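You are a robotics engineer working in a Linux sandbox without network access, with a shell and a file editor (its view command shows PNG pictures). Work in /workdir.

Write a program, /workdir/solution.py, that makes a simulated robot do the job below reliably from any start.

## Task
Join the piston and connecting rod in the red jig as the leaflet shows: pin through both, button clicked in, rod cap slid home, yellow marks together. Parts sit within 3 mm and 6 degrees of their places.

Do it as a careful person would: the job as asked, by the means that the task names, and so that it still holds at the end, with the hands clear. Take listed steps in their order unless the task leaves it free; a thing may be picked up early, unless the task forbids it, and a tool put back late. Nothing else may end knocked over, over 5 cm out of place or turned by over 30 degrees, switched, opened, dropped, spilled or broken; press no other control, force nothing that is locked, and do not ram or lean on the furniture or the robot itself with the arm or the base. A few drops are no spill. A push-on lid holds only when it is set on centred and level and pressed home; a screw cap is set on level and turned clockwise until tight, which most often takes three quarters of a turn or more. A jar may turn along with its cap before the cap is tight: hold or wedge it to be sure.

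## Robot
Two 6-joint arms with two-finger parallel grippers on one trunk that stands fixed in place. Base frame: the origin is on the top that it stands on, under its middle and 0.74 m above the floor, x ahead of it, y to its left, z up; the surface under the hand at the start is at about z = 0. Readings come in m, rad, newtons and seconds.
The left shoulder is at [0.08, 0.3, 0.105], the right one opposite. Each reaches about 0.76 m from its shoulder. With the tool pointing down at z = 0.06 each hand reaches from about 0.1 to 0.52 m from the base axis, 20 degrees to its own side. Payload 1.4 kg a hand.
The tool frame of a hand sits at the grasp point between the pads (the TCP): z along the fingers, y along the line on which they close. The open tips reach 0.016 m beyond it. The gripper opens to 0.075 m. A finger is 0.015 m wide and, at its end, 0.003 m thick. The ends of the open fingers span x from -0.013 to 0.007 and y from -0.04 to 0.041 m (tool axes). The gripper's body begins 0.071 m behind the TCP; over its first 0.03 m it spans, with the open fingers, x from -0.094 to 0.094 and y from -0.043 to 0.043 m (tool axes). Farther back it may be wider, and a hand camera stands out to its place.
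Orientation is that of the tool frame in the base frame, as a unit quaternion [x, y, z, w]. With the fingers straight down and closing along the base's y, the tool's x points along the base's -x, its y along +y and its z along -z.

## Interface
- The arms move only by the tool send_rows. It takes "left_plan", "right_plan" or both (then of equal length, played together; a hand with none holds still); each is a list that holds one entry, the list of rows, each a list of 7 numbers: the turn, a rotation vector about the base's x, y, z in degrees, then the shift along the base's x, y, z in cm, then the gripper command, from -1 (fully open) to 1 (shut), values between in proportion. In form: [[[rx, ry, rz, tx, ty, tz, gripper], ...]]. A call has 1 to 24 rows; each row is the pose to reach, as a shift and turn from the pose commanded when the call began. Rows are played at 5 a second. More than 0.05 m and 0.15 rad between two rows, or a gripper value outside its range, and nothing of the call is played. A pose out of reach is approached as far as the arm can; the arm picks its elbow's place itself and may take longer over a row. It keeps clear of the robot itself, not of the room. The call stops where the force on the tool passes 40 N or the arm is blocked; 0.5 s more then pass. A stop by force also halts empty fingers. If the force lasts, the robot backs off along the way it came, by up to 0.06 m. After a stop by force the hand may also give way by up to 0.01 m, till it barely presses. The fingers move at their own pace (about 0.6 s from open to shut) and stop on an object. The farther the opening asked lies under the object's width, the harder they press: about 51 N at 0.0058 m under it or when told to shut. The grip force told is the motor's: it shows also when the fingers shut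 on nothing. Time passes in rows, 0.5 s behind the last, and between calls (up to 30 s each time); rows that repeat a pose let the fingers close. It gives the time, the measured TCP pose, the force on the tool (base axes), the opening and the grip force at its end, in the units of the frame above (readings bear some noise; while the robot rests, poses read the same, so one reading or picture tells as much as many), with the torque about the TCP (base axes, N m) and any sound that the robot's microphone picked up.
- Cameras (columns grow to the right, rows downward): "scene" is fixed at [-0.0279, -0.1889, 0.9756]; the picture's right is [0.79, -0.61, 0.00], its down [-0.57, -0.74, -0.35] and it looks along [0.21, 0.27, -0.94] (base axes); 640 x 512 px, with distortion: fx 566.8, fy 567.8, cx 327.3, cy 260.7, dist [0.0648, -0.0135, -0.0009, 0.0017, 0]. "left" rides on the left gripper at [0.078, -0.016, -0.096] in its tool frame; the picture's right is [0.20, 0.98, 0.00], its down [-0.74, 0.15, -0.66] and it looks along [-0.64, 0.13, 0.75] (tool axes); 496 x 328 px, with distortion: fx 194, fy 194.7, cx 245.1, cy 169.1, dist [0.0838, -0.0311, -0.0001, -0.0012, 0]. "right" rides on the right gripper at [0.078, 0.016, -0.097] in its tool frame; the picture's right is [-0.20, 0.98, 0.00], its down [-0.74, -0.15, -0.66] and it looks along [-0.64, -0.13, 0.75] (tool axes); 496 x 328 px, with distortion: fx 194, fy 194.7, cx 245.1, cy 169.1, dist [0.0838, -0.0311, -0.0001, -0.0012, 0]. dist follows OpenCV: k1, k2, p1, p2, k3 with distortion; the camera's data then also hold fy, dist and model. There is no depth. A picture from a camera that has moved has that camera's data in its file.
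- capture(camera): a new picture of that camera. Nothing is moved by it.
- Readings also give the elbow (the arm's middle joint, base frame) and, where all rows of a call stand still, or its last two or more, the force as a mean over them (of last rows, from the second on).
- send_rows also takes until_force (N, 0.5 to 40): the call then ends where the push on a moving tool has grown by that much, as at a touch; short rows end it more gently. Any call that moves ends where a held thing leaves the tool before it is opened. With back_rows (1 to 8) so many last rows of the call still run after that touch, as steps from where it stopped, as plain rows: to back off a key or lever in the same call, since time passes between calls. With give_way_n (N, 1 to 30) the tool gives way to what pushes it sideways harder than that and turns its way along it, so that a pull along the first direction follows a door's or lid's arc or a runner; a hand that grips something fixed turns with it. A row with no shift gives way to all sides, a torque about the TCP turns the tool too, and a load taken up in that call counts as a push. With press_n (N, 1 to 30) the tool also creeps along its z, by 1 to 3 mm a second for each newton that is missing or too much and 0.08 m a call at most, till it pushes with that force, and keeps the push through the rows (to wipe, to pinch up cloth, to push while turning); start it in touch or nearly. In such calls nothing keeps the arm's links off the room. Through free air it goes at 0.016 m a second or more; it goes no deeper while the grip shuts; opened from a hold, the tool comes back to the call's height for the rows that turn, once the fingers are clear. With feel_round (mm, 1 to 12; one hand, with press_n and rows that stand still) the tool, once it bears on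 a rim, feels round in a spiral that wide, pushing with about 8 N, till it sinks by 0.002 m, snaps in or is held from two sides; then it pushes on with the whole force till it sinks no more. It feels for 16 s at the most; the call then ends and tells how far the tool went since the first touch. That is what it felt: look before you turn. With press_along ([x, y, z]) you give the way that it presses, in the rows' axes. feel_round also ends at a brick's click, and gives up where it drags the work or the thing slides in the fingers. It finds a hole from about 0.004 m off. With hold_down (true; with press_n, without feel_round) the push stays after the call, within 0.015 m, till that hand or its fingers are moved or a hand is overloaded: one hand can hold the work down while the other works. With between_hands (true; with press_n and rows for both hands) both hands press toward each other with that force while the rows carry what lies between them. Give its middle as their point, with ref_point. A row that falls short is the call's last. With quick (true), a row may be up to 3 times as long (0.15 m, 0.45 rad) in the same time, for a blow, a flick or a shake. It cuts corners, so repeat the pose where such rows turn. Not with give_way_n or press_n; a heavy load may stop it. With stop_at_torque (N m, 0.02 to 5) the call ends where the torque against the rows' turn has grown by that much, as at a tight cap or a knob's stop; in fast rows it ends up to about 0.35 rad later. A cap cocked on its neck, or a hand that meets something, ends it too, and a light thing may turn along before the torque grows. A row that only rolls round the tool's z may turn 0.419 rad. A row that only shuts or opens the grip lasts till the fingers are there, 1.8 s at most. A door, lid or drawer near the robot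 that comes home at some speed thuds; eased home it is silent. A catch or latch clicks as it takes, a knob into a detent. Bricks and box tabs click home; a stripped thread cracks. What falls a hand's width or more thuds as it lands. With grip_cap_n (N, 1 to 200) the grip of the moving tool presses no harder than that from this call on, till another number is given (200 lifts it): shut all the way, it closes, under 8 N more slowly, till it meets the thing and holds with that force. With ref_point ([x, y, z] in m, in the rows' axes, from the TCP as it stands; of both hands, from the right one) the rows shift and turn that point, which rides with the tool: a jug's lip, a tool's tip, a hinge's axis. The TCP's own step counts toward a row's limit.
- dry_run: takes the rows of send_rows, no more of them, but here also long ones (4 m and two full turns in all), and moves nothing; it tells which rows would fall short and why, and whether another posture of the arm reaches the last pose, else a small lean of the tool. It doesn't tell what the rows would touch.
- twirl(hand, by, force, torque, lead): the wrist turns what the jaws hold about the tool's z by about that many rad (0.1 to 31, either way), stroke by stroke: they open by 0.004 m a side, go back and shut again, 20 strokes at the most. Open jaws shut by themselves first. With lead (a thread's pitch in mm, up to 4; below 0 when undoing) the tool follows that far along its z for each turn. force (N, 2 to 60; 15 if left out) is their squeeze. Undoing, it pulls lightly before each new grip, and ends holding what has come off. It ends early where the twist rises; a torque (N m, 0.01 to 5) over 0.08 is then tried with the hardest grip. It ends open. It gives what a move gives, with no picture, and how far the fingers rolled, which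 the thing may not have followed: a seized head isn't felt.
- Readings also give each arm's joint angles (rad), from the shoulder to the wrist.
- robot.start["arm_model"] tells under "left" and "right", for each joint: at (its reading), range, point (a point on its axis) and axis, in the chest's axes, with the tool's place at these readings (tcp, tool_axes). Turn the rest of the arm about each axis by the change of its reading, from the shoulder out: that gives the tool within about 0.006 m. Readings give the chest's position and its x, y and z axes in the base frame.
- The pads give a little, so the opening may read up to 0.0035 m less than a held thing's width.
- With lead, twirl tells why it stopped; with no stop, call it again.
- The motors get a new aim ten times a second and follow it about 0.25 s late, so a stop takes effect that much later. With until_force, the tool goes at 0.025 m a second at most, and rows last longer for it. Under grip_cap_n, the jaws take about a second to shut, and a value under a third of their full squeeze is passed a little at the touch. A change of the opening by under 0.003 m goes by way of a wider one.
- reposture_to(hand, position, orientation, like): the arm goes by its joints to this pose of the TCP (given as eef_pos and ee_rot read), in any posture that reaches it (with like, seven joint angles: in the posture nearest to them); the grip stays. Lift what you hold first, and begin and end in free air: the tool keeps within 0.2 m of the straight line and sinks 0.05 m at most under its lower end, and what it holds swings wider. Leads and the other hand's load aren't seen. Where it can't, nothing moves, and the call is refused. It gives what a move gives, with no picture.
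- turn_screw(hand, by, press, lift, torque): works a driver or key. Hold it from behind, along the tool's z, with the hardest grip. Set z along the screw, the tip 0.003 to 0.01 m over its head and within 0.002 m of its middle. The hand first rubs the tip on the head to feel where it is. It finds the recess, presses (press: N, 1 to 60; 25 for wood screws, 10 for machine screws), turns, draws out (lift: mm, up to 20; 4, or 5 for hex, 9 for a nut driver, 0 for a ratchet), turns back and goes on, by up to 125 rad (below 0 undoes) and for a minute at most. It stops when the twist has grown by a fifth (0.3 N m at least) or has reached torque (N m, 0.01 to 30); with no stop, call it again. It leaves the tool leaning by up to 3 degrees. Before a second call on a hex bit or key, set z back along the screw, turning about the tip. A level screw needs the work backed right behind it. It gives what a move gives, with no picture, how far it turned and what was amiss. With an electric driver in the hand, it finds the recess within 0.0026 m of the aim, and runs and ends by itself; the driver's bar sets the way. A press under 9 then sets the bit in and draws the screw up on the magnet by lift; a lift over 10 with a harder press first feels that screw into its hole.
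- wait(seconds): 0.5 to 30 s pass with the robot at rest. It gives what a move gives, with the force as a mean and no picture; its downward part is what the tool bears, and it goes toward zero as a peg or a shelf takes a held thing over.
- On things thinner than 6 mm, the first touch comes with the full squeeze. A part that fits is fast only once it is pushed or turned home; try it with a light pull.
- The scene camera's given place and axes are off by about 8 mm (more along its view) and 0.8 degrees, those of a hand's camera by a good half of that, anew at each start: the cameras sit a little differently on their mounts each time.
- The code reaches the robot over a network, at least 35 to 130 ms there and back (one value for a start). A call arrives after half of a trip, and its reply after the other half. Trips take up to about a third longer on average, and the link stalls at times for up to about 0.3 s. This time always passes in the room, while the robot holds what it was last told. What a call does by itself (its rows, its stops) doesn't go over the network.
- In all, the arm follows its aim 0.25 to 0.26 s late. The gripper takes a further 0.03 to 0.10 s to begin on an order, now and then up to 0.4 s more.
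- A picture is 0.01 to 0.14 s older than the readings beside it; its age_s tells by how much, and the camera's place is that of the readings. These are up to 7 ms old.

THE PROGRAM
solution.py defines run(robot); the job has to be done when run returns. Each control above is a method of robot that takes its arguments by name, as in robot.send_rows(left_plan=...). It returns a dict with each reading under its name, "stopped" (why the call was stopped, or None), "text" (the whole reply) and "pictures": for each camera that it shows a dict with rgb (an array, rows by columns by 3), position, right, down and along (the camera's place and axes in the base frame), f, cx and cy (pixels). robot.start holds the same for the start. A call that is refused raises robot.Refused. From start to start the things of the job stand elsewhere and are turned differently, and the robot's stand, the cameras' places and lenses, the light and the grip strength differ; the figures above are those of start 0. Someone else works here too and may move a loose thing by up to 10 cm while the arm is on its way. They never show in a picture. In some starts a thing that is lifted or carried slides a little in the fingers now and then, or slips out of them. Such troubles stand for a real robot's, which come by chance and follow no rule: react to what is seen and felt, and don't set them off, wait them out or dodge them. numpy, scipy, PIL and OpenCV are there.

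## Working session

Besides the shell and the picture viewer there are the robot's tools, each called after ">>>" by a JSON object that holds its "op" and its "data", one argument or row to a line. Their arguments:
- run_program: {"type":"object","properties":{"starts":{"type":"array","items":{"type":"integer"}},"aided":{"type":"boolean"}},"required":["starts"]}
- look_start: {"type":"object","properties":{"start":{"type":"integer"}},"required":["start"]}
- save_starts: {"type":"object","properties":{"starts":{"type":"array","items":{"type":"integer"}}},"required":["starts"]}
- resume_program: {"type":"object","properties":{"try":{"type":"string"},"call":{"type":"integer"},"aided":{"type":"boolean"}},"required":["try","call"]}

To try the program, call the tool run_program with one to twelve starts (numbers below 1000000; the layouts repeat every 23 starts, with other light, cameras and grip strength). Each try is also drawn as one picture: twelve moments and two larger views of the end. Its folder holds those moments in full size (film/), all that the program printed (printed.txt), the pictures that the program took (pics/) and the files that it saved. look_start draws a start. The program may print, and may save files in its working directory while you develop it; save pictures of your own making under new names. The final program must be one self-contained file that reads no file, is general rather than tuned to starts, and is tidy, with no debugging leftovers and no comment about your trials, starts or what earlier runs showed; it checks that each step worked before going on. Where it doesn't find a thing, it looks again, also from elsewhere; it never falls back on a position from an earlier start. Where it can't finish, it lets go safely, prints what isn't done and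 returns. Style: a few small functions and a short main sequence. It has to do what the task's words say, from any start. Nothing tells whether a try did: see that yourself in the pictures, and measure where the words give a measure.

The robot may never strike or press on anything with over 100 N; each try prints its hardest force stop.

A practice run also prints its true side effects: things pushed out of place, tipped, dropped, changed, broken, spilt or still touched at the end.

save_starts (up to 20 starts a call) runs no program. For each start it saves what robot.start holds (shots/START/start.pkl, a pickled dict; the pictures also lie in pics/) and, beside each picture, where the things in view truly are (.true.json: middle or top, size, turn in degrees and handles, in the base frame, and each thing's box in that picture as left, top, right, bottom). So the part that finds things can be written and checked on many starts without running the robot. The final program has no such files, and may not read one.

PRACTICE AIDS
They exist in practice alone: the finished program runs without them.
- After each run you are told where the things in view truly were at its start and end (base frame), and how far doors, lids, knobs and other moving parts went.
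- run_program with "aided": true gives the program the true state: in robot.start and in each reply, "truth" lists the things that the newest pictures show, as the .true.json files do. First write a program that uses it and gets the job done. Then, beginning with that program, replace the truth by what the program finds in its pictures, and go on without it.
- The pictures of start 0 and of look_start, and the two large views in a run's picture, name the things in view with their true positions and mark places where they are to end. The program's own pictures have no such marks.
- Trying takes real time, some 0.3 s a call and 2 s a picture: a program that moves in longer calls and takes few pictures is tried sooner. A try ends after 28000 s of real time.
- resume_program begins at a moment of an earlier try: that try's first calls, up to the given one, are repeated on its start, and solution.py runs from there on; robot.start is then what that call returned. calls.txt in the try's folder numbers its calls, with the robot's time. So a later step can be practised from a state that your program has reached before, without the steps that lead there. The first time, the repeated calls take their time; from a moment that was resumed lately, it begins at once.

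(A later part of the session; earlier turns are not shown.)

```bash
cd /workdir; ls dev; wc -l dev/p[0-9]*.py; cat solution.py; cat dev/build.sh
```

```text
__pycache__
arm0.py
bench.pkl
build.sh
cal.py
crop.py
drops.py
ds.py
ed.py
exer.py
jig.pkl
jigs
kin.py
lib.py
m3.py
m4.py
m_fin.py
m_jig.py
m_parts.py
m_parts2.py
mont.py
p1_geo.py
p2_models.py
p3_vision.py
p4_kin.py
p5_belief.py
p6_arm.py
p7_cell.py
p8_find.py
p9_plan.py
p9y_hand.py
p9z_job.py
pis.pkl
plot.py
r
rec.py
replay.py
seg.sh
sheet.py
show.py
sum.sh
t1.py
t10.py
t11.py
t12.py
t13.py
t14.py
t15.py
t16.py
t17.py
t18.py
t19.py
t2.py
t20.py
t21.py
t22.py
t23.py
t24.py
t25.py
t26.py
t27.py
t28.py
t29.py
t3.py
t30.py
t31.py
t32.py
t33.py
t34.py
t35.py
t36.py
t37.py
t38.py
t39.py
t4.py
t40.py
t41.py
t42.py
t43.py
t44.py
t45.py
t46.py
t47.py
t48.py
t49.py
t5.py
t50.py
t6.py
t7.py
t8.py
t9.py
views.pkl
   240 dev/p1_geo.py
   178 dev/p2_models.py
   295 dev/p3_vision.py
    93 dev/p4_kin.py
    49 dev/p5_belief.py
   184 dev/p6_arm.py
   254 dev/p7_cell.py
   161 dev/p8_find.py
   207 dev/p9_plan.py
   209 dev/p9y_hand.py
   248 dev/p9z_job.py
  2118 total
import sys; sys.path.insert(0,'/workdir/dev')
from drops import *
run=guarded(lib.run)
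#!/bin/bash
# build.sh final|dev
if [ "$1" = final ]; then cat /workdir/dev/p[0-9]*.py > /workdir/solution.py
else printf "import sys; sys.path.insert(0,'/workdir/dev')\nfrom rec import *\nrun=guarded(lib.run)\n" > /workdir/solution.py; fi
```

```bash
cd /workdir/dev; cat p9z_job.py
```

```text
# ---------------------------------------------------------------- the job

# In mm: the height of the parts' middle plane on the jig, the seated piston's place along the jig,
# the rod from its eye to its split face, and the seated button above the middle of the bore.
LEVEL, SEAT, ROD_LENGTH, BUTTON_SEAT = 51.0, -26.9, 139.1, 29.4
PECKS = ((0, 0), (0, 0), (1.5, 0), (-1.5, 0), (0, 1.5), (0, -1.5))


def on_jig(cell, x):
    return cell.where("jig") @ pose((x * MM, 0, LEVEL * MM))


def bore(cell, z=0):
    return pose(cell.where("piston")[:3, 3] + z * MM * Z, cell.where("jig")[:3, :3])


def along_rod(cell, x):
    return laid(cell.where("rod") @ pose((x * MM, 0, 0)), cell.where("rod")[2, 3])


def lies_at(cell, name, goal, shift, turn):
    """Whether a part is known to lie within so many mm and degrees of a goal, along and about its axes."""
    if name not in cell.known:
        return False
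    T = inv(goal) @ cell.where(name)
    tilt = min(angle(twin[:3, 2], Z) for twin in twins(name, T)) if name in ("pin", "button") else rotvec(T[:3, :3]) / DEG
    return np.all(np.abs(T[:3, 3]) < np.array(shift) * MM) and np.all(np.abs(tilt) < turn)


def piston_seated(cell):
    return lies_at(cell, "piston", on_jig(cell, SEAT), (3, 2, 2.5), (2.5, 4, 4))


def rod_laid(cell):
    return lies_at(cell, "rod", on_jig(cell, 0), (45, 8, 2.5), (4, 2, 5))


def rod_home(cell):
    return rod_laid(cell) and lies_at(cell, "rod", moved(bore(cell), cell.where("jig")[:3, 0] * -0.7 * MM), (2.7, 1.3, 2.5), 4)


def pin_entered(cell, proud=46):
    """Whether the pin stands in the bore, at most so many mm above its place."""
    return "piston" in cell.known and lies_at(cell, "pin", bore(cell), (4, 4, proud), 10)


def pin_home(cell):
    return pin_entered(cell, 4)


def button_entered(cell):
    return pin_home(cell) and lies_at(cell, "button", bore(cell, BUTTON_SEAT + 1), (2.2, 2.2, 3.5), 14)


def button_clicked(cell):
    """Whether the button was heard to snap in, and has not popped out since."""
    return cell.sounds[-1:] == ["snap"]


def cap_laid(cell):
    return rod_laid(cell) and lies_at(cell, "cap", along_rod(cell, ROD_LENGTH + 28), (35, 6, 2.5), (3.2, 7, 10))


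def cap_home(cell):
    return rod_laid(cell) and lies_at(cell, "cap", along_rod(cell, ROD_LENGTH - 0.6), (1.6, 2, 2.5), (6, 6, 1.7))


def seat_piston(cell):
    hand = fetch(cell, "piston", lambda: on_jig(cell, SEAT))
    hand.line_up((0, 0, 32), 1.2)
    hand.lower(13, 1.8, ((0, 0), (-1, 0), (0, 1.2), (0, -1.2), (1.2, 0), (-2.2, 0)))
    hand.go((-4, 0, -2), (-1, 0, -2))
    hand.look()
    hand.let_go(LEVEL * MM)
    verify(cell, "piston")
    cell.inspect("piston", 35)


def lay(cell, name, goal, feature):
    hand = fetch(cell, name, goal, feature)
    hand.lower(12, 2.2, ((0, 0), (0, 2), (0, -2), (0, 0)), 1)
    hand.let_go(LEVEL * MM)
    verify(cell, name)


def lay_rod(cell):
    lay(cell, "rod", lambda: on_jig(cell, 20), (130, 0, 0))


def slide_rod(cell):
    hand, drag = take_to_slide(cell, "rod", lambda: bore(cell)), np.array([-2.5, 0, 0])
    if hand.offset()[0] > 25:
        hand.line_up((33, 0, 0), 1, 0.06, drag)
    for _ in range(3):
        hand.line_up((12, 0, 0), 0.8, 0.06, drag * np.sign(hand.offset()[0] - 12))
        hand.go((-5, 0, 0), drag)
        hand.look()
        if hand.offset()[0] < 2 and abs(hand.offset()[1]) < 0.9:
            break
    if hand.offset()[0] > 15:
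        hand.go((45, 0, 0), -drag)
    hand.let_go(LEVEL * MM)
    verify(cell, "rod")
    verify(cell, "piston")


def look_for_pin(cell):
    """Sees whether the pin stands out of the bore, or else shows its bright end in it."""
    cell.forget("pin")
    for slant in (20, 0, 0):
        view = cell.look_at(bore(cell, 28)[:3, 3], 0.17, slant=slant)
        if not view or not cell.sees(view, "piston"):
            continue
        fit = max((locate(view, KINDS["pin"].shape, bore(cell, z), spread((1, 1, 4), 2)) for z in range(10, 46, 7)), key=merit_of)
        if fit.score > 0.55 and cell.adopt(view, "pin", fit.T, spread(1.5, 2)):
            return
        end, boss = (view.project(carry(bore(cell, z), level(arc(radius), 0) * MM))[None] for radius, z in ((6.7, 23), (13.5, 28)))
        if np.median(sample(view.colour, end)[..., 2]) > 0.55 * np.median(sample(view.colour, boss)[..., 2]):
            cell.belief.derive("pin", lambda mean: mean["piston"], spread(0.1, 0.1))
            cell.known.append("pin")
            return


def insert_pin(cell):
    hand = fetch(cell, "pin", lambda: bore(cell, 30), (0, 0, -24))
    hand.lower(28, 15, PECKS)
    if hand.offset()[2] > 2:
        hand.press((0, 0, -6))
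    hand.let_go()
    look_for_pin(cell)


def push_pin(cell):
    hand = fingertips_on(cell, "pin", 24, 9 * MM)
    hand.go((0, 0, (bore(cell, -2)[2, 3] - cell.where("pin")[2, 3]) / MM), (0, 0, 0))
    hand.press((0, 0, -12))
    rise(hand.arm)
    hand.arm.opening = 0.075
    look_for_pin(cell)


def click(hand, forces):
    """Presses ever harder until the button is heard to snap in."""
    for force in forces:
        if not button_clicked(hand.cell):
            hand.press((0, 0, -force))


def insert_button(cell):
    hand = fetch(cell, "button", lambda: bore(cell, BUTTON_SEAT + 0.6), (0, 0, -7.5))
    hand.lower(10, 3.5, PECKS)
    click(hand, [7])
    hand.let_go()
    verify(cell, "button")


def push_button(cell):
    hand = fingertips_on(cell, "button", 7.3, 0)
    click(hand, (8, 16, 28))
    rise(hand.arm)
    hand.arm.opening = 0.075
    verify(cell, "button")


def lay_cap(cell):
    lay(cell, "cap", lambda: along_rod(cell, ROD_LENGTH + 48), (0, 0, 0))


def slide_cap(cell):
    hand = take_to_slide(cell, "cap", lambda: along_rod(cell, ROD_LENGTH))
    if hand.offset()[0] > 27:
        hand.line_up((37, 0, 3), 0.7, force=(0, 0, 1))
        hand.go((35, 0, -1), (0, 0, -0.5))
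        for side in (0, 1, -1, 1, -1):
            if hand.go((23, 4 * side, -1), (-1.5, 1.5 * side, -1))[0] < 28:
                break
    if hand.offset()[0] < 28:
        hand.go((-3, 0, 0), (-2, 0, 0))
        hand.press((-8, 0, -1))
        hand.press((-14, 0, -1))
        hand.look()
    else:
        hand.go((42, 0, 0), (1, 0, 0))
    hand.let_go(LEVEL * MM)
    verify(cell, "cap")


def next_step(cell):
    """The step that the parts call for as they lie now, or None when the job is done."""
    if not (pin_home(cell) or button_clicked(cell)):
        rod_inside = "piston" in cell.known and lies_at(cell, "rod", bore(cell), (30, 20, 5), 10)
        if not (piston_seated(cell) or rod_inside):
            return seat_piston
        if not (rod_laid(cell) or rod_inside):
            return lay_rod
        if not (rod_home(cell) or pin_entered(cell, 32)):
            return slide_rod
        return push_pin if pin_entered(cell) else insert_pin
    if not button_clicked(cell):
        return push_button if button_entered(cell) else insert_button
    if not cap_home(cell):
        return slide_cap if cap_laid(cell) else lay_cap
    return None


def attempt(cell, step):
    """Does a step; after a setback, frees the hands for the next."""
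    for action in (step, free_hands, free_hands, free_hands):
        try:
            return action(cell)
        except (Setback, cell.robot.Refused) as trouble:
            print(f"Setback: {trouble}.")


def find_parts(cell):
    overlook(cell)
    for name in ("rod", "piston", "cap", "button", "pin"):
        with contextlib.suppress(Setback):
            find(cell, name)


def assemble(cell):
    tries = collections.Counter()
    while (step := next_step(cell)) and tries[step] < 9:
        tries[step] += 1
        attempt(cell, step)
        if next_step(cell) is not step:
            for arm in cell.arms:
                arm.tried = []


def retire(cell):
    for arm in cell.arms:
        cell.use(arm)


def run(robot):
    cell = Cell(robot)
    attempt(cell, survey)
    if "jig" in cell.known:
        attempt(cell, find_parts)
        assemble(cell)
        attempt(cell, retire)
    for text, done in (("piston in the cradle", piston_seated), ("pin through piston and rod", pin_home),
                       ("button clicked in", button_clicked), ("cap slid home", cap_home)):
        print(f"{text}: {'done' if 'jig' in cell.known and done(cell) else 'NOT done'}")
```

```bash
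cd /workdir/dev; cat p9y_hand.py
```

```text
# ---------------------------------------------------------------- moving parts

def over(arm, T):
    """The pose at which a hand hovers over T, a little lower where it does not reach so high."""
    for hover in (raised(T, share * HOVER) for share in (1, 0.85, 0.7, 0.4)):
        with contextlib.suppress(Setback):
            arm.joints(hover)
            return hover
    return T


def rise(arm):
    arm.glide(over(arm, arm.tool()), 0.05)


def take(cell, name, hold):
    """Brings the fingers round a part and shuts them."""
    arm, twin = cell.use(hold.arm), inv(cell.where(name)) @ hold.pose
    cell.belief.derive(name, lambda mean: mean[name] @ twin, np.zeros((6, 6)))
    arm.opening = 0.075
    arm.tried.append(arm.readings(hold.pose @ hold.grip))
    cell.travel(arm, arm.joints(over(arm, cell.where(name) @ hold.grip)))
    if not cell.sees(cell.look(arm), name):
        verify(cell, name)
        raise Setback(f"the {name} is not under the hand")
    arm.opening, T = hold.opening, cell.where(name) @ hold.grip
    arm.glide(raised(T, 0.035))
    arm.glide(T, 0.03)
    arm.settle(T, carry(T, PAD), 1.3 * MM)
    arm.grip(0)
    if not -4.5 * MM < arm.width - hold.width < 2 * MM:
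        arm.grip(hold.opening)
        raise Setback(f"the fingers missed the {name}")
    tool, pads = arm.model(arm.q), pose(PAD)

    def in_hand(mean):
        slip = gap(pads, inv(tool(mean)) @ mean[name] @ hold.grip @ pads) * (1, 0, 1, 0, 1, 0)
        return moved(pads, slip) @ inv(hold.grip @ pads)
    cell.belief.derive(name, in_hand, swing(PAD, inv(hold.grip), (0.8, 0.4, 0.6), (1, 1.5, 1))
                       + spread(0, (0, 0, 4 * (name == "cap")), inv(hold.grip)))
    arm.held, arm.hold = name, hold


class Carrier:
    """A hand that brings a part, or else its fingertips, to a goal. Offsets are in mm along the jig's axes."""

    def __init__(self, cell, hold, goal, feature=(0, 0, 0)):
        self.cell, self.arm, self.name, self.hold = cell, hold.arm, hold.arm.held, hold
        self.goal, self.twin, self.feature = goal, inv(goal()) @ hold.pose, np.array(feature) * MM

    def in_hand(self):
        return self.cell.belief.mean[self.name] if self.name else inv(self.hold.grip)

    def target(self, offset):
        return moved(self.goal() @ self.twin, self.cell.where("jig")[:3, :3] @ offset * MM)

    def tool(self, offset):
        return self.target(offset) @ inv(self.in_hand())

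    def point(self):
        return carry(self.arm.tool() @ self.in_hand(), self.feature)

    def offset(self):
        return (self.point() - carry(self.target((0, 0, 0)), self.feature)) @ self.cell.where("jig")[:3, :3] / MM

    def look(self):
        """Tells whether the part is seen in the fingers."""
        return self.cell.sees(self.cell.look(self.arm), self.name)

    def arrive(self):
        """Lifts the part and carries it over the goal."""
        self.arm.weight = WEIGHTS[self.name]
        rise(self.arm)
        seen = self.look()
        self.cell.travel(self.arm, self.arm.joints(over(self.arm, self.tool((0, 0, 0)))))
        return self.look() or seen

    def line_up(self, offset, within=0.8, length=0.03, force=None):
        """Goes to an offset, looks, and corrects."""
        self.go(offset, force)
        self.look()
        self.arm.settle(self.tool(offset), carry(self.target(offset), self.feature), within * MM, length, self.push(force))

    def push(self, force):
        return None if force is None else self.cell.where("jig")[:3, :3] @ force

    def go(self, offset, force=None):
        self.arm.glide(self.tool(offset), 0.025, self.push(force))
        return self.offset()

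    def lower(self, above, depth, spots, within=0.8):
        """Pecks at spots round the goal until the part goes down to within a depth of it."""
        for k, (x, y) in enumerate(spots):
            self.line_up((x, y, above), within)
            if self.go((x, y, -3), (0, 0, 0))[2] < depth + 0.3 * k:
                return
        raise Setback(f"the {self.name} does not go down into its place")

    def press(self, force):
        self.arm.press(self.push(force), self.point())
        return self.offset()

    def let_go(self, flat=None):
        """Opens the fingers and lifts the hand; the part is taken to lie flat at a height if one is given."""
        model = self.cell.model(self.name)
        self.cell.belief.derive(self.name, lambda mean: model(mean) if flat is None else laid(model(mean), flat),
                                spread((1, 1, 0.5), (0.7, 0.7, 1)))
        self.arm.held = None
        self.arm.grip(self.hold.opening)
        rise(self.arm)
        self.arm.opening = 0.075


def set_down(cell, hold):
    """Puts the part in a hand down on the bench, and looks how it came to rest."""
    hand = Carrier(cell, hold, lambda: hold.pose)
    hand.arrive()
    hand.go((0, 0, 6))
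    hand.go((0, 0, -3), (0, 0, 0))
    hand.let_go()
    relocate(cell, hand.name)


def nudge(cell, name):
    """Pushes a part along the bench with the fingertips, out of a place where it cannot be grasped."""
    hold, push = plan_nudge(cell, name)
    arm, T = cell.use(hold.arm), hold.pose @ hold.grip
    arm.tried.append(arm.readings(T))
    cell.travel(arm, arm.joints(over(arm, T)))
    arm.opening = hold.opening
    arm.glide(T, 0.03)
    cell.belief.put(name, moved(cell.where(name), push), spread(10, 10))
    arm.glide(moved(T, push), 0.025, 2 * unit(push))
    arm.glide(moved(T, push - 0.01 * unit(push)))
    rise(arm)
    arm.opening = 0.075
    relocate(cell, name)


def fetch(cell, name, goal, feature=(0, 0, 0)):
    """Brings a part over its goal, by way of the bench if no single grasp will do."""
    verify(cell, name)
    for _ in range(5):
        if not (link := plan(cell, name, goal())):
            nudge(cell, name)
            continue
        start, end, direct = link
        take(cell, name, start)
        if direct:
            hand = Carrier(cell, end, goal, feature)
            if not hand.arrive():
                raise Setback(f"the {name} does not sit in the fingers as it should")
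            return hand
        set_down(cell, end)
    raise Setback(f"the {name} cannot be brought into a good grasp")


def take_to_slide(cell, name, goal):
    """Grasps a part where it lies on the jig in a way that also suits the end of its slide."""
    holds = Holds(cell, name, np.array([cell.where(name), goal()]), SLIDING_GRASPS[name])
    costs = holds.checked_costs().sum(axis=0)
    if not np.isfinite(costs.min()):
        raise Setback(f"no way to slide the {name}")
    take(cell, name, holds.hold(0, costs.argmin()))
    hand = Carrier(cell, holds.hold(1, costs.argmin()), goal)
    hand.look()
    return hand


def fingertips_on(cell, name, top, opening):
    """Sets the fingertips on a part that stands in the bore, so many mm above its middle."""
    def goal():
        return pose(cell.where(name)[:3, 3] + top * MM * Z)

    holds = Holds(cell, name, twins("button", goal()), [*grasps((0, 0, 5), Y, 0, range(-30, 31, 10))])
    if not np.isfinite(holds.checked_costs().min()):
        raise Setback(f"no way to press on the {name}")
    hand = Carrier(cell, holds.hold(*np.unravel_index(holds.costs.argmin(), holds.costs.shape)), goal)
    arm = cell.use(hand.arm)
    arm.tried.append(arm.readings(hand.tool((0, 0, 0))))
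    cell.travel(arm, arm.joints(over(arm, hand.tool((0, 0, 0)))))
    hand.look()
    arm.opening = opening
    hand.line_up((0, 0, 9), 1.2)
    hand.go((0, 0, -3), (0, 0, 0))
    return hand


def free_hands(cell):
    """After a setback: lets go of what lies on something, puts back what is in the air, and lifts the hands."""
    for arm in cell.arms:
        name, hold = arm.held, arm.hold
        if name:
            arm.send([arm.aim] * 3)
        if name and arm.width < 0.4 * hold.width:
            print(f"To report: the {name} slipped from the fingers and was dropped.")
            cell.belief.derive(name, cell.model(name), spread(10, 10))
            arm.held, arm.weight = None, 0.0
            rise(arm)
            relocate(cell, name)
        elif name and arm.weight:
            set_down(cell, hold)
        elif name:
            Carrier(cell, hold, lambda: hold.pose).let_go()
        elif cell.room(arm, arm.q, floor=cell.floor()) < 0.015:
            rise(arm)
        arm.opening = 0.075
```

```bash
cd /workdir/dev; cat p3_vision.py
```

```text
# ---------------------------------------------------------------- pictures

def ramp(value, low, high):
    return np.clip((value - low) / (high - low), 0, 1)


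def sample(image, pixels):
    """Bilinear reading of an image at an (n, m, 2) array of pixels."""
    return cv2.remap(image, pixels.astype(np.float32), None, cv2.INTER_LINEAR, borderMode=cv2.BORDER_REPLICATE)


class View:
    """An undistorted picture, the pose of its camera and what is known to stand in its way."""

    def __init__(self, picture):
        self.focal = np.array([picture["f"], picture.get("fy", picture["f"])])
        self.centre = np.array([picture["cx"], picture["cy"]])
        self.size = np.array(picture["rgb"].shape[1::-1])
        K = np.array([[self.focal[0], 0, self.centre[0]], [0, self.focal[1], self.centre[1]], [0, 0, 1]])
        dist = np.asarray(picture.get("dist", np.zeros(5)), float)
        source = cv2.initUndistortRectifyMap(K, dist, None, K, tuple(self.size), cv2.CV_32FC2)[0]
        self.rgb = cv2.remap(picture["rgb"].astype(np.float32), source, None, cv2.INTER_CUBIC).clip(0, 255)
        self.open = ((source > 1) & (source < self.size - 2)).all(axis=2).astype(np.uint8)
        axes = np.array([picture["right"], picture["down"], picture["along"]]).T
        self.T = pose(picture["position"], Rotation.from_matrix(axes).as_matrix())
        self.screens = []

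    def project(self, points):
        local = carry(inv(self.T), points)
        return local[..., :2] / np.maximum(local[..., 2:], 0.005) * self.focal + self.centre

    def rays(self, pixels):
        flat = (np.asarray(pixels) - self.centre) / self.focal
        return unit(np.concatenate([flat, np.ones_like(flat[..., :1])], axis=-1) @ self.T[:3, :3].T)

    def ground(self, pixels, height):
        rays = self.rays(pixels)
        return self.T[:3, 3] + rays * (height - self.T[2, 3]) / np.minimum(rays[..., 2:], -0.01)

    def surface(self, pixels, height):
        """Where the rays of some pixels pass at a height over the bench, or over a plate or the jig's top."""
        points = self.ground(pixels, height)
        for shelf in (6 * MM, 40.3 * MM):
            above = self.ground(pixels, height + shelf)
            borne = distance(self.screens, above - (height + MM) * Z, MM) < 0
            points[borne] = above[borne]
        return points

    def scale(self, point):
        """Pixels to the metre at a point."""
        return self.focal[0] / max((point - self.T[:3, 3]) @ self.T[:3, 2], 0.02)

    def cover(self, balls):
        for ball in balls[(balls[:, :3] - self.T[:3, 3]) @ self.T[:3, 2] > 0.05]:
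            middle = self.project(ball[:3]).clip(-9999, 9999).astype(int)
            cv2.circle(self.open, middle.tolist(), int((ball[3] + 0.012) * self.scale(ball[:3])), 0, -1)

    def shows(self, points, itself=None):
        """Which points are in the picture and behind nothing that is known."""
        pixels = self.project(points).round()
        seen = ((pixels >= 0) & (pixels < self.size)).all(axis=1) & ((points - self.T[:3, 3]) @ self.T[:3, 2] > 0.02)
        seen[seen] = self.open[pixels[seen, 1].astype(int), pixels[seen, 0].astype(int)] > 0
        for shape, T in self.screens:
            if shape is not itself and seen.any():
                back = inv(T)
                seen[seen] = ~shape.hides(carry(back, self.T[:3, 3]), carry(back, points[seen]), 0.8 * MM)
        return seen

    def bench_colours(self):
        """Samples of the bare bench in front of the arms."""
        grid = box(np.linspace(0.05, 0.45, 30), np.linspace(-0.5, 0.5, 75), [0])
        grid = np.vstack([grid[self.shows(grid)], grid[:1]])
        colours = sample(self.rgb, self.project(grid)[None])[0] + 1
        tint = np.log(colours[:, :2] / colours[:, 1:])
        return colours[(np.abs(tint - (0.12, 0.25)) < 0.22).all(axis=1) & (colours[:, 1] > 0.6 * np.median(colours[:, 1]))]

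    def balance(self, bench):
        """Scales the colours by those of the bench and maps how much each pixel is like each paint."""
        self.colour = (self.rgb / bench).astype(np.float32)
        r, g, b = cv2.split(np.log(cv2.GaussianBlur(self.colour, (0, 0), 0.6) + 0.06))
        light, warm, yellow = (r + g + b) / 3, r - g, g - b
        red = ramp(warm, 0.3, 0.8) * ramp(yellow, 0.25, 0.05)
        blue = ramp(yellow, -0.4, -0.65) * ramp(warm, -0.15, -0.35)
        brass = ramp(yellow, 0.15, 0.5) * ramp(warm, 0.45, 0.3)
        dark = ramp(light, -0.3, -0.8) * (1 - np.maximum(np.maximum(red, blue), brass))
        steel = ramp(yellow, -0.05, -0.2) * (1 - np.maximum(red, blue))
        pale = ramp(light, -0.15, 0.15) * ramp(yellow, -0.03, -0.13)
        self.paints = np.stack([red, blue, brass, dark, steel, np.maximum(steel, dark), pale, np.zeros_like(red)])
        return self


class Outline:
    """The edge points of a shape at pose T that a view shows."""

    def __init__(self, view, shape, T, most=400):
        eye = carry(inv(T), view.T[:3, 3])
        sight = unit(eye - shape.at)
        a, b = (np.einsum("ij,ij->i", sight, face) for face in (shape.face_a, shape.face_b))
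        rim = (a > 0) != (b > 0)
        chosen = np.flatnonzero((rim | shape.sharp & (np.minimum(a, b) > 0.12))
                                & (np.abs(np.einsum("ij,ij->i", sight, shape.along)) < 0.93))
        chosen = chosen[np.linspace(0, len(chosen) - 1, min(len(chosen), int(1.5 * most))).astype(int)]
        chosen = chosen[~shape.hides(eye, shape.at[chosen])]
        self.whole = len(chosen)
        self.index = chosen = chosen[view.shows(carry(T, shape.at[chosen]), shape)]
        self.local, self.paint = shape.at[chosen], shape.paint[chosen]
        facing = np.where((a > b)[:, None], shape.face_a, shape.face_b)[chosen]
        mirrors_bench = (self.paint == STEEL) & (facing @ T[2, :3] < 0.3)
        self.clear = np.where(mirrors_bench & rim[chosen], 0.35, 1)
        self.bounds = (rim | shape.painted)[chosen] & (self.paint != PLAIN) & ~mirrors_bench
        self.pixels = view.project(carry(T, self.local))
        along, out = (view.project(carry(T, self.local + 0.2 * MM * way[chosen])) - self.pixels
                      for way in (shape.along, shape.out))
        normal = unit(along) @ np.array([[0, 1], [-1, 0]])
        self.normal = normal * np.where(np.einsum("ij,ij->i", normal, out) < 0, -1, 1)[:, None]

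    def share(self):
        return len(self.index) / max(self.whole, 1)

    def rate(self, view, pixels, span):
        """How well the outline suits the picture at each of a stack of placings, looking a span to either side."""
        inner, outer = pixels - span * self.normal, pixels + span * self.normal
        a, b = sample(view.colour, inner), sample(view.colour, outer)
        contrast = np.linalg.norm(a - b, axis=2) / ((a + b).mean(axis=2) / 2 + 0.25)
        merit = 0.5 * contrast ** 2 / (contrast ** 2 + 0.2 ** 2)
        for paint in np.unique(self.paint[self.bounds]):
            rows = self.bounds & (self.paint == paint)
            merit[:, rows] += 0.5 * (sample(view.paints[paint], inner[:, rows]) - sample(view.paints[paint], outer[:, rows]))
        return (merit * sample(view.open, pixels)).sum(axis=1) / (0.7 * len(self.index) + 0.3 * self.whole)

    def match(self, view, reach):
        """Seeks the picture's edge along each normal; gives its offset in pixels and its strength."""
        offsets = np.arange(-reach - 2, reach + 2.1, 0.5)
        spots = self.pixels[:, None] + offsets[:, None] * self.normal[:, None]
        aside = 0.8 * (self.normal @ np.array([[0, 1], [-1, 0]]))[:, None]
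        colours = sum(sample(view.colour, spots + k * aside) for k in (-1, 0, 1)) / 3
        slope = np.linalg.norm(colours[:, 4:-2] - colours[:, 2:-4], axis=2)
        before, here, after = slope[:, :-2], slope[:, 1:-1], slope[:, 2:]
        contrast = here / (colours[:, 4:-4].mean(axis=2) + 0.25)
        strength = contrast ** 2 / (contrast ** 2 + 0.07 ** 2) * ((here >= before) & (here > after))
        for paint in np.unique(self.paint[self.bounds]):
            rows = self.bounds & (self.paint == paint)
            like = sample(view.paints[paint], spots[rows])
            strength[rows] *= 0.5 + 0.5 * np.clip(2 * (like[:, 1:-7] - like[:, 7:-1]), -0.7, 1)
        best = np.argmax(strength * np.exp(-(offsets[4:-4] / reach) ** 2), axis=1)
        before, here, after, strength = (v[np.arange(len(best)), best] for v in (before, here, after, strength))
        finer = 0.25 * (after - before) / np.maximum(2 * here - before - after, 1e-6)
        return offsets[4:-4][best] + finer.clip(-0.25, 0.25), strength

    def slopes(self, view, T):
        """How far each point moves along its normal for each of the six steps of moved(T, step)."""
        points = carry(T, self.local)
        local = carry(inv(view.T), points)
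        pull = self.normal * view.focal / local[:, 2:]
        pull = np.c_[pull, -(pull * local[:, :2]).sum(axis=1) / local[:, 2]] @ view.T[:3, :3].T
        return np.c_[pull, np.cross(points - T[:3, 3], pull)]


def filled(view, shape, T):
    """How fully the faces of a shape at pose T show its coat, from 0 to 1."""
    if not shape.coat:
        return 1.0
    (paint, share), eye = shape.coat, carry(inv(T), view.T[:3, 3])
    sight = unit(eye - shape.skin)
    facing = np.einsum("ij,ij->i", sight, shape.skin_normal)
    mirrors_bench = (paint in (STEEL, METAL)) & ((2 * facing[:, None] * shape.skin_normal - sight) @ T[2, :3] < 0.3)
    points = shape.skin[(facing > 0.25) & ~mirrors_bench]
    points = carry(T, points[~shape.hides(eye, points)])
    points = points[view.shows(points, shape)]
    return min(sample(view.paints[paint], view.project(points)[None]).mean() / share, 1) if len(points) > 5 else 1.0


def marked(view, shape, T):
    """1 unless the side that is seen of a shape at pose T lacks the yellow mark, or has one that it should not."""
    sight = unit(carry(inv(T), view.T[:3, 3]) - shape.middle)
    if not shape.badge or abs(sight[2]) < 0.25:
        return 1.0
    points = carry(T, (box((-2, 2), (-2, 2), [0]) + shape.badge) * MM * np.sign((1, sight[2], sight[2])))
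    yellow = sample(view.paints[BRASS], view.project(points)[None]).mean() > 0.2
    return 0.7 if view.shows(points, shape).all() and yellow != (sight[2] > 0) else 1.0


class Fit:
    """The pose of a shape, fitted to a view's edges from a start; doubt is the covariance of the guess."""

    def __init__(self, view, shape, guess, doubt, start, reaches=(4, 3, 2, 1.5)):
        self.T, firm = start, np.linalg.inv(doubt + 1e-10 * np.eye(6))
        self.score = self.shown = self.merit = self.surprise = 0.0
        for reach in reaches:
            line = Outline(view, shape, self.T)
            if len(line.index) < 12:
                return
            (offset, strength), slopes = line.match(view, reach), line.slopes(view, self.T)
            miss = offset
            for scale in np.array([0.6, 0.4, 0.25, 0.25]) * reach:
                weights = strength / (1 + (miss / scale) ** 2) ** 2
                self.weight = slopes.T @ (slopes * weights[:, None])
                step = np.linalg.solve(self.weight + firm, slopes.T @ (weights * offset) + firm @ gap(self.T, guess))
                miss = offset - slopes @ step
            self.T = moved(self.T, step)
        self.score = np.average(strength * np.exp(-(miss / 0.8) ** 2), weights=line.clear) * filled(view, shape, self.T)
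        self.shown = len(line.index) / line.whole
        step = gap(guess, self.T)
        self.pull, self.surprise = (self.weight + firm) @ step, step @ firm @ step
        self.merit = self.score * (0.5 + 0.5 * self.shown) - 0.002 * self.surprise


def merit_of(fit):
    return fit.merit


def locate(view, shape, guess, doubt, tries=3):
    """The best fit near a guess; the wider the doubt, the more starts are tried."""
    line, starts = Outline(view, shape, guess, 120), [guess]
    if len(line.index) > 11:
        slopes = line.slopes(view, guess)
        wide = np.sqrt(np.einsum("ij,jk,ik", slopes, doubt, slopes) / len(slopes))
        if wide > 1.2:
            span = np.clip(wide / 4, 1.5, 6)
            steps = DICE.multivariate_normal(np.zeros(6), 1.5 * doubt, int(min(5000, 60 * wide ** 2)), check_valid="ignore")
            points = carry(guess, line.local)
            points = points + steps[:, None, :3] + np.cross(steps[:, None, 3:], points - guess[:3, 3])
            best = np.argsort(-line.rate(view, view.project(points), span))[:tries]
            starts += [moved(guess, step) for step in steps[best]]
    reaches = (4, 3, 2, 1.5) if len(starts) == 1 else (2 * span + 2, span + 2, 3, 2, 1.5)
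    return max((Fit(view, shape, guess, doubt, start, reaches) for start in starts), key=merit_of)


def blobs(view, guise, near, radius, count):
    """Pixels within a radius of a place where a blob of the guise's paint and size stands out on the bench."""
    grid = np.stack(np.meshgrid(*(np.arange(0, n, 2) for n in view.size)), axis=-1)
    points = view.surface(grid, guise.spot(guise.ways[0].rests[0])[2])
    far = np.linalg.norm(points - view.T[:3, 3], axis=2)
    inside = (np.linalg.norm(points[..., :2] - near[:2], axis=2) < radius) & (far < 0.003 * view.focal[0] + 0.3)
    if not inside.any():
        return []
    bare = np.ones(inside.shape, np.float32)
    bare[inside] = view.shows(view.ground(grid[inside], 0), guise.shape)
    bare = cv2.resize(cv2.erode(bare, np.ones((3, 3))), tuple(view.size))
    size = max(1.2, 0.3 * guise.size * view.focal[0] / np.median(far[inside]))
    paint = view.paints[guise.paint] * view.open * (0.35 + 0.65 * bare)
    strength = cv2.GaussianBlur(paint, (0, 0), size) - 0.7 * cv2.GaussianBlur(paint, (0, 0), 2.5 * size)
    peaks = (strength == cv2.dilate(strength, np.ones((5, 5)))) & (strength > 0.03)
    strength = cv2.dilate(strength * peaks, np.ones((2, 2)))[::2, ::2][inside]
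    order = np.argsort(-strength)[:np.count_nonzero(strength)]
    return list(grid[inside][order[view.shows(points[inside][order], guise.shape)][:count]])


def resting_doubt(name, T, shift=6, yaw=8):
    doubt = spread((shift, shift, 0.3), (1, 1, yaw) if name in PARTS else (0.1, 0.1, yaw))
    return doubt + (name == "piston") * spread(0.5, (18, 4, 4), T)


def seeds(view, guise, pixel, rests):
    """Resting poses that put a guise's blob on a pixel, the best first."""
    rated = []
    for rest in rests:
        spot = guise.spot(rest)
        T = moved(rest, view.surface([pixel], spot[2])[0] - spot)
        line = Outline(view, guise.shape, T, 100)
        if len(line.index) > max(11, 0.35 * line.whole):
            shifts = box(*[np.linspace(-1, 1, 9) * (0.35 * guise.size + 2 * MM)] * 2, [0])
            merits = line.rate(view, view.project(carry(T, line.local) + shifts[:, None]), guise_span(view, guise, T))
            rated.append((merits.max(), moved(T, shifts[merits.argmax()])))
    return [T for _, T in sorted(rated, key=lambda row: -row[0])]


def guise_span(view, guise, T):
    return np.clip(0.07 * guise.size * view.scale(T[:3, 3]), 1.5, 6)


def best_rest(view, name, guise, way, pixel, thorough):
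    """The best fit of a thing that rests in a given way with its blob at a pixel, if there is any."""
    fits = []
    for T in seeds(view, guise, pixel, way.rests)[:5 if thorough or len(guise.ways) == 1 else 3]:
        doubt, span = resting_doubt(name, T) + swing(view.T[:3, 3], T, 1.5, 0.4), guise_span(view, guise, T)
        fits.append(Fit(view, guise.shape, T, doubt, T, (2 * span + 2, span + 2, 3, 2, 1.5)))
        fits += [locate(view, guise.shape, T, doubt, 2)] if thorough else []
    for fit in sorted(fits, key=merit_of)[-1:]:
        fit.way, fit.merit = way, fit.merit * way.allowance * marked(view, guise.shape, fit.T)
        yield fit


def search(view, name, near, radius, count, guess=None):
    """Fits of a thing that rests near a place, for some blobs and each way to rest; more thorough round a guess."""
    fits = []
    for guise in KINDS[name].guises:
        pixels = blobs(view, guise, near, radius, count) + ([] if guess is None else [view.project(guise.spot(guess))])
        for pixel, way in itertools.product(pixels, guise.ways):
            fits += best_rest(view, name, guise, way, pixel, guess is not None)
        if any(fit.merit > KINDS[name].sure + 0.1 for fit in fits):
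            break
    return sorted(fits, key=merit_of, reverse=True)
```

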